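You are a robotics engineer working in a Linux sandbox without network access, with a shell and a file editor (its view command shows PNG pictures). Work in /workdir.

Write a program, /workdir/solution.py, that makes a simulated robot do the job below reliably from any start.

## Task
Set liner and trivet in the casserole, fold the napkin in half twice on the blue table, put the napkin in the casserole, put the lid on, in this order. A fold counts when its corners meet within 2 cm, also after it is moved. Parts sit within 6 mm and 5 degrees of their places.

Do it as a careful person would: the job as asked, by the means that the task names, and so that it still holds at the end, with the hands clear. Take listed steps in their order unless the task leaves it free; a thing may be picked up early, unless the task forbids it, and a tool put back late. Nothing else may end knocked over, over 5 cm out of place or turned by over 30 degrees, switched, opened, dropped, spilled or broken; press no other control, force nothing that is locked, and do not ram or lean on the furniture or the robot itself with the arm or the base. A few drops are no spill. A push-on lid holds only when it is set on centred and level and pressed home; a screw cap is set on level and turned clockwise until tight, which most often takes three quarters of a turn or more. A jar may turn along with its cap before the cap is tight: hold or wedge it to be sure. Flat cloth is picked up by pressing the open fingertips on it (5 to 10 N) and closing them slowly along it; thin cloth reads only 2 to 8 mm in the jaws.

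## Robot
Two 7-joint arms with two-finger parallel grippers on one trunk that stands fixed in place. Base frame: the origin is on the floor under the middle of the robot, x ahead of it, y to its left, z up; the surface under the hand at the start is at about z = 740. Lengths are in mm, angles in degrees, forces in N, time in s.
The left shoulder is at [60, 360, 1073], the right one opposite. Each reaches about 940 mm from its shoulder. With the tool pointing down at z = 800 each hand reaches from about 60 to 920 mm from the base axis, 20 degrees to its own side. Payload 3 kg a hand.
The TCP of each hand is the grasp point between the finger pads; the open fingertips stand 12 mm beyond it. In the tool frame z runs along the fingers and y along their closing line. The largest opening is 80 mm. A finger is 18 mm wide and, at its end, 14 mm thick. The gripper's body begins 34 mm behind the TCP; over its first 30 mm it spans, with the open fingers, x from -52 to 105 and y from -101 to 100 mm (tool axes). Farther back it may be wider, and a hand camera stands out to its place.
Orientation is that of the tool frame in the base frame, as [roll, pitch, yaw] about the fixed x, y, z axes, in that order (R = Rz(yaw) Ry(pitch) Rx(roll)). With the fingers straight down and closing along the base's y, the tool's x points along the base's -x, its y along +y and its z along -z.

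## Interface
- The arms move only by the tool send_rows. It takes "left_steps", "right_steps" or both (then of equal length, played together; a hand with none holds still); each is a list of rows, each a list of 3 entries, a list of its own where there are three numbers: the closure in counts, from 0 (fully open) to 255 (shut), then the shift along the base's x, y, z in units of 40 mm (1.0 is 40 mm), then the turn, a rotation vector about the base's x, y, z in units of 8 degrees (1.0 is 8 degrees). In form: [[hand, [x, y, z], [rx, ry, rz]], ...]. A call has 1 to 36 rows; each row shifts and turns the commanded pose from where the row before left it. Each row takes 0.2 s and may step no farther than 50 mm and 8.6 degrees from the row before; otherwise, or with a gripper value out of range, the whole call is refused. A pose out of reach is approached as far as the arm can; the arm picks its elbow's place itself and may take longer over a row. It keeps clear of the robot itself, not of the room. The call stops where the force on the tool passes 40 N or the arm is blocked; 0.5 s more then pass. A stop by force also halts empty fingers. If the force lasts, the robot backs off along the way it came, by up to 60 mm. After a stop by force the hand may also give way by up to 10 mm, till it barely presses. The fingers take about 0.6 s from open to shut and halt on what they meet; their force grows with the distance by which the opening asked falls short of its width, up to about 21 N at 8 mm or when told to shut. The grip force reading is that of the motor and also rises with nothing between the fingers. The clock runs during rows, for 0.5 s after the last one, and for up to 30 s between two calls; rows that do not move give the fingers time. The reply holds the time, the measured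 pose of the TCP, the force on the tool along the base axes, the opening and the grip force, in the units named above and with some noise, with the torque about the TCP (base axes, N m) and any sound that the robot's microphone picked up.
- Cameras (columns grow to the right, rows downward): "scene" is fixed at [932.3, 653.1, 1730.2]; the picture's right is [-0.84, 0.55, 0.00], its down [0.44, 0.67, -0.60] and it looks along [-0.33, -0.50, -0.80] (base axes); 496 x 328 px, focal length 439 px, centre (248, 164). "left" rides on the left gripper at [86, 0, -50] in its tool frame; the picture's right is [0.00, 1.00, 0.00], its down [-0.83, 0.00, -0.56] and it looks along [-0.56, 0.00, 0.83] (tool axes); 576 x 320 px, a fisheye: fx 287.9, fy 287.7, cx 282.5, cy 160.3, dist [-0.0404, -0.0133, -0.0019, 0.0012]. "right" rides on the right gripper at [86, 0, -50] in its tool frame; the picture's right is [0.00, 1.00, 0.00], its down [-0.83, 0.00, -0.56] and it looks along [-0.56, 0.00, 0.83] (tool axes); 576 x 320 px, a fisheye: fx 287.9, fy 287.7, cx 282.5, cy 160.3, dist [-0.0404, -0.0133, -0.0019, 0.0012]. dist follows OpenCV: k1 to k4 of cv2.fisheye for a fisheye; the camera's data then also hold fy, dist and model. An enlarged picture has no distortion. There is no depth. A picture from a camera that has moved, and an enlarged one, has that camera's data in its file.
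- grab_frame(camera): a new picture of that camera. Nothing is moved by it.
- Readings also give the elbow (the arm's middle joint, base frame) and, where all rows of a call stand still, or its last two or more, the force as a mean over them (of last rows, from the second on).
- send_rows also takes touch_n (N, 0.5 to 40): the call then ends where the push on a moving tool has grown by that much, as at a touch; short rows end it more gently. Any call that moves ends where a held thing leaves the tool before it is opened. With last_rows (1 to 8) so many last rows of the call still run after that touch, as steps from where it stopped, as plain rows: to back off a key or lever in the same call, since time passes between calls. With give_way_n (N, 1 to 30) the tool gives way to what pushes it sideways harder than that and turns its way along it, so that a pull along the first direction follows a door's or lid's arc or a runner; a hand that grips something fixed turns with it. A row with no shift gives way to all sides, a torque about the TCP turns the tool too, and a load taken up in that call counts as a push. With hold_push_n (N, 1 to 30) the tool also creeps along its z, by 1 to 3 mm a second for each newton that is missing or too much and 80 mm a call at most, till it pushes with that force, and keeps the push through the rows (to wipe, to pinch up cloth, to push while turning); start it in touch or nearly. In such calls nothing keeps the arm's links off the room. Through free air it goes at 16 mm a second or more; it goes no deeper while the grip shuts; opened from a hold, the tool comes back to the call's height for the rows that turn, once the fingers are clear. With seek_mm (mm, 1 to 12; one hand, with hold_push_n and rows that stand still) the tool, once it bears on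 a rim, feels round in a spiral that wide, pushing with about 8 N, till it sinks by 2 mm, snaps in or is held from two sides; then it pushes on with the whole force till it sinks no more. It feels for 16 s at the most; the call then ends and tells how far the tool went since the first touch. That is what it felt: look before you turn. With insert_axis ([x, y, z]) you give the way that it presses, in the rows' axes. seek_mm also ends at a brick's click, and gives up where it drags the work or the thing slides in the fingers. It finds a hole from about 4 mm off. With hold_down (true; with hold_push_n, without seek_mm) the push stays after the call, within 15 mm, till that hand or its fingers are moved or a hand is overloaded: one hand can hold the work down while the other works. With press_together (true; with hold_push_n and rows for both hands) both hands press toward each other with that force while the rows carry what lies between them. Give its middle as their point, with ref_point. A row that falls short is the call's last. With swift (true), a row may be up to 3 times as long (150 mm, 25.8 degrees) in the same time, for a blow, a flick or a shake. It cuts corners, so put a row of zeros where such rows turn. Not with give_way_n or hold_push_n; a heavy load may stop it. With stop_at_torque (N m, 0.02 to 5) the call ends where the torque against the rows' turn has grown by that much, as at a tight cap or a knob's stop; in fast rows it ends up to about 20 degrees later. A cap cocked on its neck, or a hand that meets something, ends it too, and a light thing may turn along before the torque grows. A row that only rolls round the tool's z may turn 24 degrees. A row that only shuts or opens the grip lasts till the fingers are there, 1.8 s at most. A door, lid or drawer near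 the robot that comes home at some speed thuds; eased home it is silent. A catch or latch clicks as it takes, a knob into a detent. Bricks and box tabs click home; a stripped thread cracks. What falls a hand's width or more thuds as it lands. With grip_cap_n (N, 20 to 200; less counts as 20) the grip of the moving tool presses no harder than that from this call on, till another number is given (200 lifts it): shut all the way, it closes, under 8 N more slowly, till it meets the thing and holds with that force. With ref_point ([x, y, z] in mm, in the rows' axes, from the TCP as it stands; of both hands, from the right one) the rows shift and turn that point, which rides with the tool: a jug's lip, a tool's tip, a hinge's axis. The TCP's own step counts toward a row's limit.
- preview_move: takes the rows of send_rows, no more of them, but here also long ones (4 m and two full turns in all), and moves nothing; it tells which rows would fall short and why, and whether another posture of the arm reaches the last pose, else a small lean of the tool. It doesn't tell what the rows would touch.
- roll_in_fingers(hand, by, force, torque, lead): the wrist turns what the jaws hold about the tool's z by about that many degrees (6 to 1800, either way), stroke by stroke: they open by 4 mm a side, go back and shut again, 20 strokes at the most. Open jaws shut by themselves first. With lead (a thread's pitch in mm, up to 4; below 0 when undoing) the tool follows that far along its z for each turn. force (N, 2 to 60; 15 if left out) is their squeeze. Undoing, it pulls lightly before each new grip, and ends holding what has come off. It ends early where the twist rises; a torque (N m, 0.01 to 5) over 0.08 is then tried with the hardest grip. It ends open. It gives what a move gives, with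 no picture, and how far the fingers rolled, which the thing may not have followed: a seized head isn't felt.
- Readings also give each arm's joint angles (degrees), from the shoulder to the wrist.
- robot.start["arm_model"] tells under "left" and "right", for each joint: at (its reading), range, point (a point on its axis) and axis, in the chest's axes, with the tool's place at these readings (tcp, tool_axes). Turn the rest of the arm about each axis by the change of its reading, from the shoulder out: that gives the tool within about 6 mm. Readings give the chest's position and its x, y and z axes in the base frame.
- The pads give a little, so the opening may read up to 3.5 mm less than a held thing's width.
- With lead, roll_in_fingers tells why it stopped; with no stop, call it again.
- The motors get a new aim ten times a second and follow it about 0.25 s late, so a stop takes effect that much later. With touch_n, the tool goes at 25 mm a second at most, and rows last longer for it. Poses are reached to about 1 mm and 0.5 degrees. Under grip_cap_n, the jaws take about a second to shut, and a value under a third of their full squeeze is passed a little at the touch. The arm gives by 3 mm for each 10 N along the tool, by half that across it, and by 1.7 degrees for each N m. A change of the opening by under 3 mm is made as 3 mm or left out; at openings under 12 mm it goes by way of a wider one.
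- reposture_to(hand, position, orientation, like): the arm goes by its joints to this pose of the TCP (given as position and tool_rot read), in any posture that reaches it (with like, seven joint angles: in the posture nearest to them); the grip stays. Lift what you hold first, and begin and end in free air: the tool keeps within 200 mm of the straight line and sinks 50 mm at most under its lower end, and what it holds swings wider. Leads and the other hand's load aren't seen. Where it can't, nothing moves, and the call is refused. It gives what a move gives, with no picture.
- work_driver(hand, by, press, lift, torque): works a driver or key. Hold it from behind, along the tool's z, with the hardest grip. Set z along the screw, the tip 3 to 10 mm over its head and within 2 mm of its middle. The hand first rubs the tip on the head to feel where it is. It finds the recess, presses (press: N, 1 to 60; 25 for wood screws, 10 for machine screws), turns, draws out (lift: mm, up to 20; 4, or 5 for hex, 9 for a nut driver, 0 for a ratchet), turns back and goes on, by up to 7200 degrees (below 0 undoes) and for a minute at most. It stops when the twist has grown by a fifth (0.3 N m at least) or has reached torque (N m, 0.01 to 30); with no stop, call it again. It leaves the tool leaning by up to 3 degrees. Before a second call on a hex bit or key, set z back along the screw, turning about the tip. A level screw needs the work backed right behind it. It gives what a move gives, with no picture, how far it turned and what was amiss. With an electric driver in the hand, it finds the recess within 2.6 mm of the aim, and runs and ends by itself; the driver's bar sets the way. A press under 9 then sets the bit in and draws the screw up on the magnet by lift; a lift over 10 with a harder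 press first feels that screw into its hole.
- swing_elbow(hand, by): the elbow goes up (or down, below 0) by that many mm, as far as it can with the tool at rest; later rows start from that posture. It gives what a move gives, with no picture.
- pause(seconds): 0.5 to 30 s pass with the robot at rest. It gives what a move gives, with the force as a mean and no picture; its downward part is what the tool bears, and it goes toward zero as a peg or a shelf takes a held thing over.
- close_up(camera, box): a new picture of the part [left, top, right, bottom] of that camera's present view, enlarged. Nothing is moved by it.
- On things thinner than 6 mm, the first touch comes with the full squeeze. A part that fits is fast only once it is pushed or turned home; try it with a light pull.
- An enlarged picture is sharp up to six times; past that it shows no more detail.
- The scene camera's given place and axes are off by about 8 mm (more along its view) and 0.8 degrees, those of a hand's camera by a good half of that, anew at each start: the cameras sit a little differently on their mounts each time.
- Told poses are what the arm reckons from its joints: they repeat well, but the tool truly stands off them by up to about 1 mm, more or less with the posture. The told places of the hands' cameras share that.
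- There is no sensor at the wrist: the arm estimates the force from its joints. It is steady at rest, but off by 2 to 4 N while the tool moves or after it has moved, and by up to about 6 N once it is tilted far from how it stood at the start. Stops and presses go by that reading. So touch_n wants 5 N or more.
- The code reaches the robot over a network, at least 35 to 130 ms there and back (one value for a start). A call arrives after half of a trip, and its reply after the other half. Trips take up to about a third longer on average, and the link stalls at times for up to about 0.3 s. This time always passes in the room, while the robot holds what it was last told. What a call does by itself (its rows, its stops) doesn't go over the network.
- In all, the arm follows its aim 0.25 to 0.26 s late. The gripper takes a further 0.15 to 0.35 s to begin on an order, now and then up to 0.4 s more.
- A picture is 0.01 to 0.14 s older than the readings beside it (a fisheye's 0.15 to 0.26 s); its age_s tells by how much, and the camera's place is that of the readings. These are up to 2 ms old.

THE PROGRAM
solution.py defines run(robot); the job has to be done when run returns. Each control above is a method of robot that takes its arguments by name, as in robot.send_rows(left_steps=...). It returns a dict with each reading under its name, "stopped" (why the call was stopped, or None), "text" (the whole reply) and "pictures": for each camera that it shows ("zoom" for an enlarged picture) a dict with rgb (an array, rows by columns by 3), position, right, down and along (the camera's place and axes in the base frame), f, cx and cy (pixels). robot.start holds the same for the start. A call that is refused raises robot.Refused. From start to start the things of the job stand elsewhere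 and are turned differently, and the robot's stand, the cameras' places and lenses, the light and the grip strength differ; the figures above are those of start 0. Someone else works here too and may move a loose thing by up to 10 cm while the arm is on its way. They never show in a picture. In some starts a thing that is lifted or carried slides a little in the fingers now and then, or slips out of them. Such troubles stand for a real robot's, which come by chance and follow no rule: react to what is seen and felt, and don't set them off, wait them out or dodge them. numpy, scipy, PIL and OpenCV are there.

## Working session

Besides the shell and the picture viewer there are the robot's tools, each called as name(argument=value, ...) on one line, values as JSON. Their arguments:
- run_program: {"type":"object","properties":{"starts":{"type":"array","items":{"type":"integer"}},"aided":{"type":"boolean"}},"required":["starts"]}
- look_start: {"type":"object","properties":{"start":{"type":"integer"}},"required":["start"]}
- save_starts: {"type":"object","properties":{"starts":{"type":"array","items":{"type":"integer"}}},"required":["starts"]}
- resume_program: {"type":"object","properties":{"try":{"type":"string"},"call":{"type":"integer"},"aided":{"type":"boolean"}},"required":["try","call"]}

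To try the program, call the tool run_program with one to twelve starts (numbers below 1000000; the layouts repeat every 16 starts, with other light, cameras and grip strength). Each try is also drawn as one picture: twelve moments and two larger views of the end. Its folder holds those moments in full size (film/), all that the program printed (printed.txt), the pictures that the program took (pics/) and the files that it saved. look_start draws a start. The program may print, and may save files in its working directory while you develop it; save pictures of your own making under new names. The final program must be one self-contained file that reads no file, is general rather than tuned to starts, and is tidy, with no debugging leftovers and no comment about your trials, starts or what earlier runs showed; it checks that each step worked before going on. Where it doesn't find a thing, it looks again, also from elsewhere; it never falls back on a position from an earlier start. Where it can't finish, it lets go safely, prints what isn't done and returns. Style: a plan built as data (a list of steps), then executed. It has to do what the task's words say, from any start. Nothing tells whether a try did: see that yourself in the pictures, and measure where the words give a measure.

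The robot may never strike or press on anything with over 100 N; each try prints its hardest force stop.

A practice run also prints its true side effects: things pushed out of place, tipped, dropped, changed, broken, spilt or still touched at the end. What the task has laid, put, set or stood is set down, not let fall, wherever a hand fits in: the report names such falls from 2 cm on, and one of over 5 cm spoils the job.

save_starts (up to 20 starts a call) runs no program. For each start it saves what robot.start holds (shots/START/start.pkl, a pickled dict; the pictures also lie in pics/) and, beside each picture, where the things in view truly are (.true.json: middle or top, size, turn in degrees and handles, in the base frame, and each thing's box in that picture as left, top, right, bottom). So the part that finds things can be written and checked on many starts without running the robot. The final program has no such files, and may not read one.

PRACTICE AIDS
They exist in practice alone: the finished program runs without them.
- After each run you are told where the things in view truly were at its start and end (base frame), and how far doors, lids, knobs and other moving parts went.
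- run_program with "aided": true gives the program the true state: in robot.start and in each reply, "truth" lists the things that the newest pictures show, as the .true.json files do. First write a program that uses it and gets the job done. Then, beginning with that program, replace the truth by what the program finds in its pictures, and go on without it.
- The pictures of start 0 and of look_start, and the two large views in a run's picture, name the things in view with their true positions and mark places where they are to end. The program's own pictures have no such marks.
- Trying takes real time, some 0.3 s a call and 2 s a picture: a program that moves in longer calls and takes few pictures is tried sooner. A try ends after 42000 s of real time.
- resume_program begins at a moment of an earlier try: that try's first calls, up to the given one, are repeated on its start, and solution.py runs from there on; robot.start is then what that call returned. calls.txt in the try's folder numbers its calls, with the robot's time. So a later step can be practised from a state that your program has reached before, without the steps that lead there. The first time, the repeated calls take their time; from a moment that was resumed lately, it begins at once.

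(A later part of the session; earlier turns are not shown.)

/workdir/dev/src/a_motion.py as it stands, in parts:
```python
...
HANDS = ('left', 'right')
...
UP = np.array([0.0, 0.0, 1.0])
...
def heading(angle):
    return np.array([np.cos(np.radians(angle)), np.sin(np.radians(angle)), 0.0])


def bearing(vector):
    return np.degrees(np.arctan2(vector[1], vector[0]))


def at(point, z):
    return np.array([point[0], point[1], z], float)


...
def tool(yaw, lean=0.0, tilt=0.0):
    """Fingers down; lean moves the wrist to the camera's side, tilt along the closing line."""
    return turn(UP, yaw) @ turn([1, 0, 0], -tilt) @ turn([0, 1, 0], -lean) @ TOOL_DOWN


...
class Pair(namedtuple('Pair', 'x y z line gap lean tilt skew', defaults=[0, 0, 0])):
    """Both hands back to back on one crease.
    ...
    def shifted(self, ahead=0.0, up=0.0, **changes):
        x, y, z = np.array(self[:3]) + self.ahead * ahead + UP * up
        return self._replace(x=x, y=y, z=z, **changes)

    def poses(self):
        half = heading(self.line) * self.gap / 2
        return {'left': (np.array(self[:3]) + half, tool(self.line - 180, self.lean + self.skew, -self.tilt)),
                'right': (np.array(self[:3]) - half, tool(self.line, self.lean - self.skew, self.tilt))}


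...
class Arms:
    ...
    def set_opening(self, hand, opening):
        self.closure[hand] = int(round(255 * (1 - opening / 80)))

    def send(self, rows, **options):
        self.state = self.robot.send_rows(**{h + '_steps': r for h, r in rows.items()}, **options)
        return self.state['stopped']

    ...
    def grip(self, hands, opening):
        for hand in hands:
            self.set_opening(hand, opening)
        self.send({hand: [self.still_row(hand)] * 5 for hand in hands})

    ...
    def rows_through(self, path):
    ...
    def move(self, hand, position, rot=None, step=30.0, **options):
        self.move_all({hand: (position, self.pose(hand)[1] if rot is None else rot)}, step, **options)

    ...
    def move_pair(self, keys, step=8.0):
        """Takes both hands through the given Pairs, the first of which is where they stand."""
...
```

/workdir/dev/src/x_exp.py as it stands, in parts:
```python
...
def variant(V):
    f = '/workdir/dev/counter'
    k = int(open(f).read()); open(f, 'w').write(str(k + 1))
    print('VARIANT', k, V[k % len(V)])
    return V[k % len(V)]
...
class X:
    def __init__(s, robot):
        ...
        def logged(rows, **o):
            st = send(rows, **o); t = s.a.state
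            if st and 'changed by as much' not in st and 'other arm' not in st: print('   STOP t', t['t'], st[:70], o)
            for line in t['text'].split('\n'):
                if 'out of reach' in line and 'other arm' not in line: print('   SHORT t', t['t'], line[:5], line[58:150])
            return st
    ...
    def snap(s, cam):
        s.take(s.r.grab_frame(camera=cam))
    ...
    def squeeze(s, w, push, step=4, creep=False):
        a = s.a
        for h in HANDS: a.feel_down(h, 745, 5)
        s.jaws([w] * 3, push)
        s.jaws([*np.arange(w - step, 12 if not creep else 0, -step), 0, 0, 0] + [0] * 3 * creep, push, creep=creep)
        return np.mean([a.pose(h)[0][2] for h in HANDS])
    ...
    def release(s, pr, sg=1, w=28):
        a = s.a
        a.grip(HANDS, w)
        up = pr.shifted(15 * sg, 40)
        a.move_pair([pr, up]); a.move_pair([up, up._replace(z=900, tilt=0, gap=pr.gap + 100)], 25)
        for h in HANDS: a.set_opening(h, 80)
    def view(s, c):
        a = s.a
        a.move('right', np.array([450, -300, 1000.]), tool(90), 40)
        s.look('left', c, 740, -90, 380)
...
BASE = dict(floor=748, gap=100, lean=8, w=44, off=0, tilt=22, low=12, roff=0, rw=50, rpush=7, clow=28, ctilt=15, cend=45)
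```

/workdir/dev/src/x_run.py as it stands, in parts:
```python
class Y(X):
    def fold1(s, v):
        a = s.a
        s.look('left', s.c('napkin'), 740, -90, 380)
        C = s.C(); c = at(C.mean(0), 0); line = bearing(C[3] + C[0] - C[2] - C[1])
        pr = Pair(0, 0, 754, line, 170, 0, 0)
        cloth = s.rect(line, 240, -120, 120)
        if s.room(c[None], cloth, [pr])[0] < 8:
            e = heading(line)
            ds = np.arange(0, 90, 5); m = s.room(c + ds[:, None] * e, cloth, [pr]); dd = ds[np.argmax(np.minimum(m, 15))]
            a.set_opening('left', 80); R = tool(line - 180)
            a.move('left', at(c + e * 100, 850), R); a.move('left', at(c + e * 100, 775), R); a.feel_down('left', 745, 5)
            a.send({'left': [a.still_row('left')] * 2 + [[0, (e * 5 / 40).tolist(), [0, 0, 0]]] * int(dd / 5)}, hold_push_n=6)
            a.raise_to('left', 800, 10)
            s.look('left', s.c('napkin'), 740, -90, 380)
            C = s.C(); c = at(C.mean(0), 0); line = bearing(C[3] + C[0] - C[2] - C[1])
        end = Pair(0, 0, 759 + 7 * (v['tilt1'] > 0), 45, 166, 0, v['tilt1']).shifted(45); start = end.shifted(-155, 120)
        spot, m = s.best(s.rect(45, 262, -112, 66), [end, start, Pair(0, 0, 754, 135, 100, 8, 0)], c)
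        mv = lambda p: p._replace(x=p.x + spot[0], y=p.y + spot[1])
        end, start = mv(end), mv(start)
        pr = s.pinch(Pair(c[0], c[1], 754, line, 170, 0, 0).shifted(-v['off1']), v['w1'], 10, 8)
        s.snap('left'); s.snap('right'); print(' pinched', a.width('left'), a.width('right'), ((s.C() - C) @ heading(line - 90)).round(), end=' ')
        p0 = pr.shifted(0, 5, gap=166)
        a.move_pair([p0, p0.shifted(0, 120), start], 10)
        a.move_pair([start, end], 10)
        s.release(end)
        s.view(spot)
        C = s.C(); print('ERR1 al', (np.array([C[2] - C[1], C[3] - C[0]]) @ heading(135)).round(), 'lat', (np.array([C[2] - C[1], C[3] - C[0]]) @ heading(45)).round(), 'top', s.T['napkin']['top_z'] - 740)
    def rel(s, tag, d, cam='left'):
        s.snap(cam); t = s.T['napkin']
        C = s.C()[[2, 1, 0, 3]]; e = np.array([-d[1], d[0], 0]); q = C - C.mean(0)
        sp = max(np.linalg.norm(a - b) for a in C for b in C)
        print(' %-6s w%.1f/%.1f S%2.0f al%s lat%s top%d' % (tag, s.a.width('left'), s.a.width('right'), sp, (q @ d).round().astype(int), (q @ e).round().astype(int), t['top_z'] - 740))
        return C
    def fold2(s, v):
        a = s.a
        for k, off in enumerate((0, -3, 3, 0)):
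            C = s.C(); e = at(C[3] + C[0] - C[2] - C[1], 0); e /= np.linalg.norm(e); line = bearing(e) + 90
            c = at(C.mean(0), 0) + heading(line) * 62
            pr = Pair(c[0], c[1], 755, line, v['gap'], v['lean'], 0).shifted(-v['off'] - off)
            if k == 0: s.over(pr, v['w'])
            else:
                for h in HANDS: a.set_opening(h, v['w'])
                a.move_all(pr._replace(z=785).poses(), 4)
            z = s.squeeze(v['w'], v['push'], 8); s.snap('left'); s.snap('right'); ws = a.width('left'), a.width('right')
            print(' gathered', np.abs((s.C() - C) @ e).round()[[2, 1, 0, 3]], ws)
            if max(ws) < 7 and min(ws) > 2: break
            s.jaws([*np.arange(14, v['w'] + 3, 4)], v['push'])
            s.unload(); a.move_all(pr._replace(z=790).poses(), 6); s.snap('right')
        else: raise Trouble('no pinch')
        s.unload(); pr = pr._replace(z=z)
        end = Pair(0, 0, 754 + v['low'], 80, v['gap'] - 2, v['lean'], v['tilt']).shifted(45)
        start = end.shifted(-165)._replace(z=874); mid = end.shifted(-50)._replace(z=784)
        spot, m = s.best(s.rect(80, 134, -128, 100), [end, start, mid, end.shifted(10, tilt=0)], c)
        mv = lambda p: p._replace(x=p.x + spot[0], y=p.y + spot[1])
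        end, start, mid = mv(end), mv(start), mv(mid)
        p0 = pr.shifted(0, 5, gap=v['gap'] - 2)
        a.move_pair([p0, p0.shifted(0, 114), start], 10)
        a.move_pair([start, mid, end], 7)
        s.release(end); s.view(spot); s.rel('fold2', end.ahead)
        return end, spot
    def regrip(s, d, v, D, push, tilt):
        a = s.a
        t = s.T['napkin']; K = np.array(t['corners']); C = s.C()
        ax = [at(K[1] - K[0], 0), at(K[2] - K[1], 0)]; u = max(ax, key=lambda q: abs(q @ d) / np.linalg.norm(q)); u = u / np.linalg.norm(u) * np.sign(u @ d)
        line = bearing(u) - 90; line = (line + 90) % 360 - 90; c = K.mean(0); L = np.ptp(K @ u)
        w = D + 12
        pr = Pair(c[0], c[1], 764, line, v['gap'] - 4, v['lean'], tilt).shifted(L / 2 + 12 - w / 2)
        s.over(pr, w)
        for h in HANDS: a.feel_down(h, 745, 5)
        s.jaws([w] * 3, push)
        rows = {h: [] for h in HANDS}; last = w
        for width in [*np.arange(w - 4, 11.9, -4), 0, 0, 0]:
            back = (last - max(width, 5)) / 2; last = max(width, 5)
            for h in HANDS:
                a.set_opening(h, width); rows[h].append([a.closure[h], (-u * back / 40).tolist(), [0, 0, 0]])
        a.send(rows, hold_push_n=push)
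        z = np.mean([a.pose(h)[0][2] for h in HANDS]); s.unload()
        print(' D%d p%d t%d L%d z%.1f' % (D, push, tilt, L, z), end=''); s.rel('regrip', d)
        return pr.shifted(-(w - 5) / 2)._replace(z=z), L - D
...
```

View /workdir/dev/m.png

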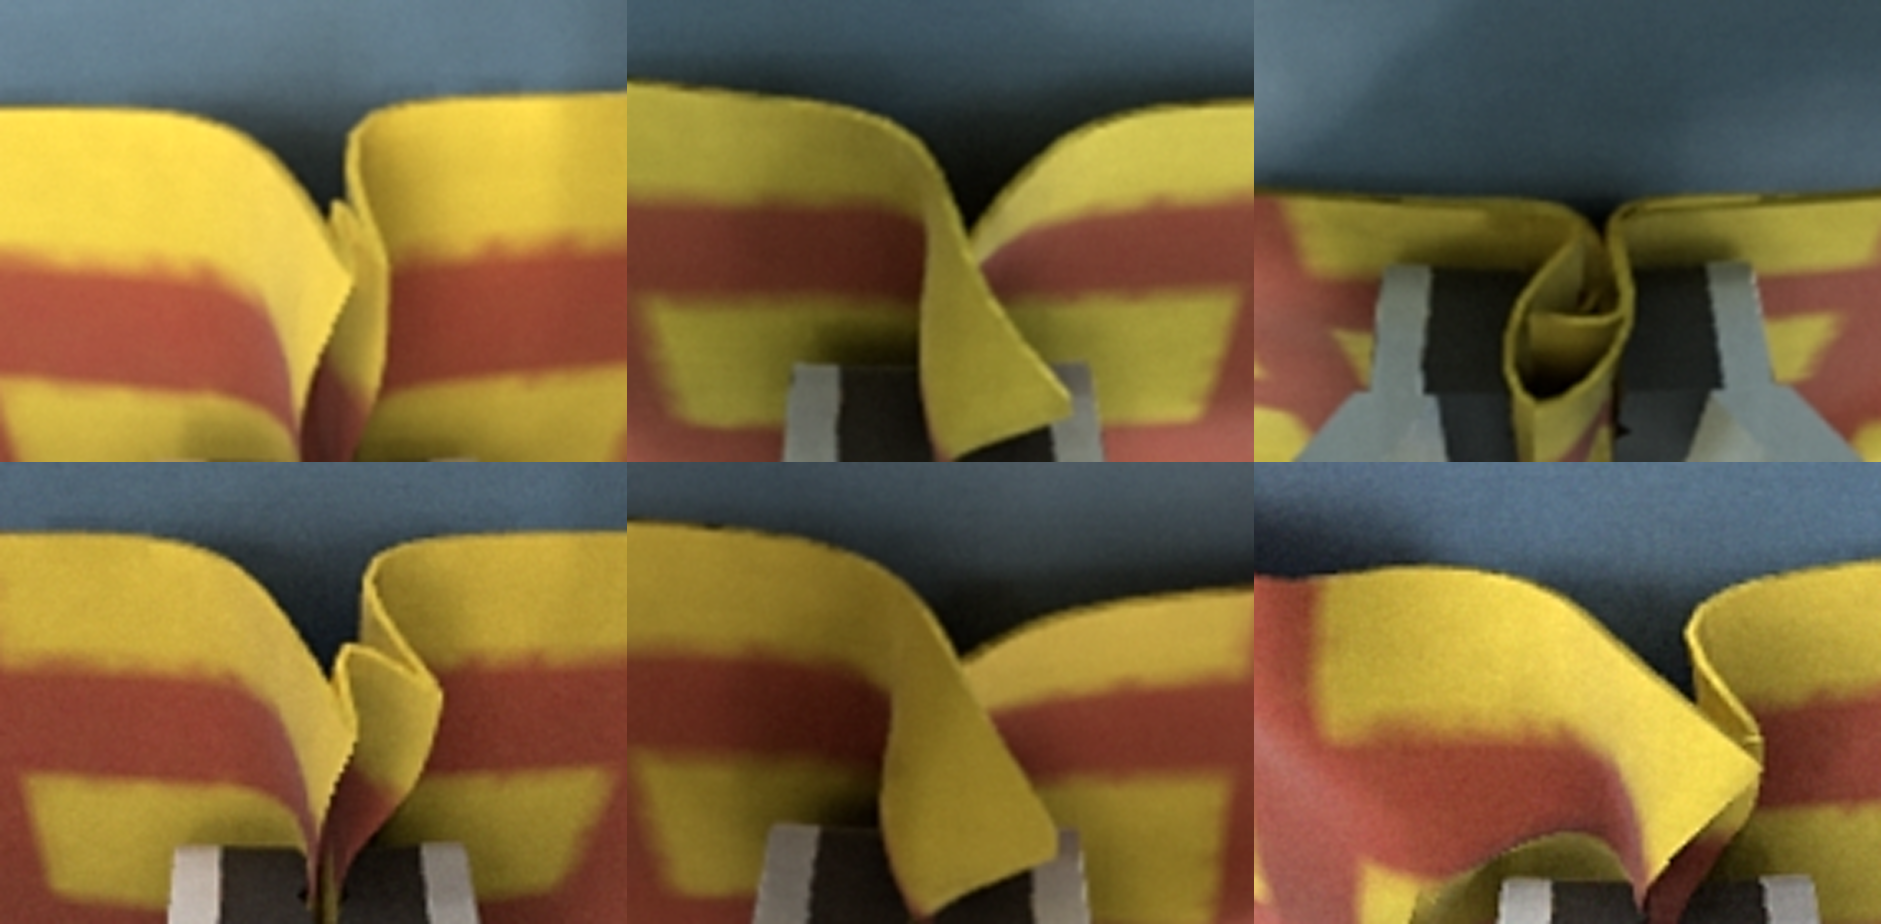

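```bash
cd /workdir/dev/src; python3 - <<'E'
s=open('x_exp.py').read()
s=s.replace("""    k = int(open(f).read()); open(f, 'w').write(str(k + 1))
    print('VARIANT', k, V[k % len(V)])""","""    import fcntl
    with open(f, 'r+') as o:
        fcntl.flock(o, fcntl.LOCK_EX); k = int(o.read()); o.seek(0); o.write(str(k + 1)); o.flush()
    print('V', *['%s=%s' % i for i in V[k % len(V)].items()])""")
s=s.replace("print('   STOP t', t['t'], st[:70], o)","print('   STOP', t['t'], st[16:60])")
open('x_exp.py','w').write(s)
r=open('x_run.py').read()
i=r.index('    def regrip'); head=r[:i]
head=head.replace("v['w1'], 10, 8)","v['w1'], 8, 4)").replace("s.squeeze(v['w'], v['push'], 8)","s.squeeze(v['w'], v['push'], 4)").replace("heading(line) * 62","heading(line) * 64")
head=head.replace("if max(ws) < 7 and min(ws) > 2: break","if max(ws) < 7 and np.abs((s.C() - C) @ e).min() > 8: break")
head=head.replace("end.shifted(-165)._replace(z=874)","end.shifted(-170)._replace(z=882)").replace("p0.shifted(0, 114)","p0.shifted(0, 122)")
head=head.replace("""        s.release(end); s.view(spot); s.rel('fold2', end.ahead)
        return end, spot""","""        s.rel('fold2', end.ahead)
        return end, spot""")
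head=head.replace("""        s.release(end)
        s.view(spot)
        C = s.C(); print('ERR1""","""        s.release(end); s.snap('left'); s.snap('right')
        C = s.C(); print('ERR1""")
tail='''    def both(s, ws, shift=(0, 0, 0), **o):
        a = s.a; rows = {h: [] for h in HANDS}
        for w in ws:
            for h in HANDS:
                a.set_opening(h, w); rows[h].append([a.closure[h], (np.array(shift, float) / len(ws) / 40).tolist(), [0, 0, 0]])
        a.send(rows, **o)
    def zoom(s):
        s.r.pause(seconds=0.5)
        for h in HANDS: s.r.close_up(camera=h, box=[170, 160, 400, 320])
    def nose(s, d):
        K = np.array(s.T['napkin']['corners'])
        ax = [at(K[1] - K[0], 0), at(K[2] - K[1], 0)]; u = max(ax, key=lambda q: abs(q @ d) / np.linalg.norm(q)); u = u / np.linalg.norm(u) * np.sign(u @ d)
        return K.mean(0) + u * np.ptp(K @ u) / 2, (bearing(u) - 90 + 90) % 360 - 90, np.ptp(K @ u)
    def regrip(s, pr, mode):
        a = s.a; d = pr.ahead
        if mode == 'stay':
            low = pr.shifted(-4, tilt=0)._replace(z=760); a.move_pair([pr, low], 4)
            a.grip(HANDS, 16); s.zoom(); s.rel(' open', d); a.grip(HANDS, 0); s.rel(mode, d)
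            return low
        a.grip(HANDS, 44); up = pr.shifted(10)._replace(z=790); a.move_pair([pr, up]); s.zoom(); s.rel(' free', d)
        n, line, L = s.nose(d); base = Pair(n[0], n[1], 790, line, pr.gap, pr.lean, 0); print('  L%d nose%+d' % (L, (n - pr[:3]) @ d), end='')
        if mode.startswith('hump'):
            tilt = int(mode[4:]); t = np.radians(tilt)
            z = 741 + 12 * np.cos(t) + 36 * np.sin(t) if tilt else 758.5
            g = base.shifted(-12 + 12 * np.sin(t), tilt=tilt)._replace(z=z)
            a.move_pair([up, g._replace(z=790), g], 5)
            dz = -min(19 * np.sin(t), z - 759)
            s.both([40, 36, 32, 28, 24, 20, 16, 12, 0, 0], (0, 0, dz)); s.both([0] * 3); g = g.shifted(0, dz)
        elif mode.startswith('scoop'):
            tilt = 30; t = np.radians(tilt); rise = int(mode[5:])
            g = base.shifted(4 - 22 * np.cos(t) + 12 * np.sin(t), tilt=tilt)._replace(z=741 + 12 * np.cos(t) + 36 * np.sin(t))
            a.move_pair([up, g._replace(z=790), g], 5)
            g1 = g.shifted(-10); g2 = g1.shifted(-10, rise); a.move_pair([g, g1, g2], 3); s.zoom()
            shift = d * 12 * np.cos(t) - UP * 20 * np.sin(t)
            s.both([40, 36, 32, 28, 24, 20, 16, 12, 0, 0], shift); s.both([0] * 3); g = g2.shifted(12 * np.cos(t), -20 * np.sin(t))
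        s.zoom(); s.rel(mode, d)
        return g
    def relay(s, pr, spot, v):
        a = s.a
        end = Pair(spot[0], spot[1], 754 + v['low'], 80, pr.gap, pr.lean, v['tilt']).shifted(45)
        start = end.shifted(-150, tilt=10)._replace(z=882); mid = end.shifted(-50)._replace(z=784)
        a.move_pair([pr, pr.shifted(-10, 20), pr.shifted(-70)._replace(z=882, tilt=10), start], 10)
        a.move_pair([start, mid, end], 7); s.rel(' laid', end.ahead)
        return end
def run(robot):
    x = Y(robot); a = x.a
    v = dict(BASE, **variant([dict(k=k, off1=0, tilt1=0, w1=(34, 40)[k % 2], w=(36, 42)[k // 2 % 2], push=(7, 10)[k // 6], off=0) for k in range(12)]))
    x.snap('scene')
    try:
        a.move('right', np.array([450, -300, 1000.]), tool(90), 40)
        x.fold1(v)
        end, spot = x.fold2(v)
        M = ['stay', 'hump0', 'scoop6', 'hump15', 'scoop14']
        for n in range(3):
            end = x.relay(x.regrip(end, M[(v['k'] + n) % 5]), spot, v)
        if v['k'] < 4:
            a.grip(HANDS, 44); up = end.shifted(10, 40); a.move_pair([end, up])
            for tilt in (30, 45):
                for y in (100, 200):
                    rows = a.rows_through([Pair(x.edge - 10, y, 760, 90, 98, 8, tilt).poses()])
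                    t = robot.preview_move(**{h + '_steps': r for h, r in rows.items()})['text']
                    print(' edge', x.edge, y, tilt, t[-110:].replace('\\n', ' '))
    except Trouble as e:
        import traceback; print(traceback.format_exc().split('\\n')[1:7:3], 'TROUBLE', str(e)[:80])
'''
open('x_run.py','w').write(head+tail)
E
cat a_motion.py x_exp.py x_run.py > /workdir/solution.py; echo 0 > ../counter; python3 -m py_compile /workdir/solution.py
```

```text
(no output)
```

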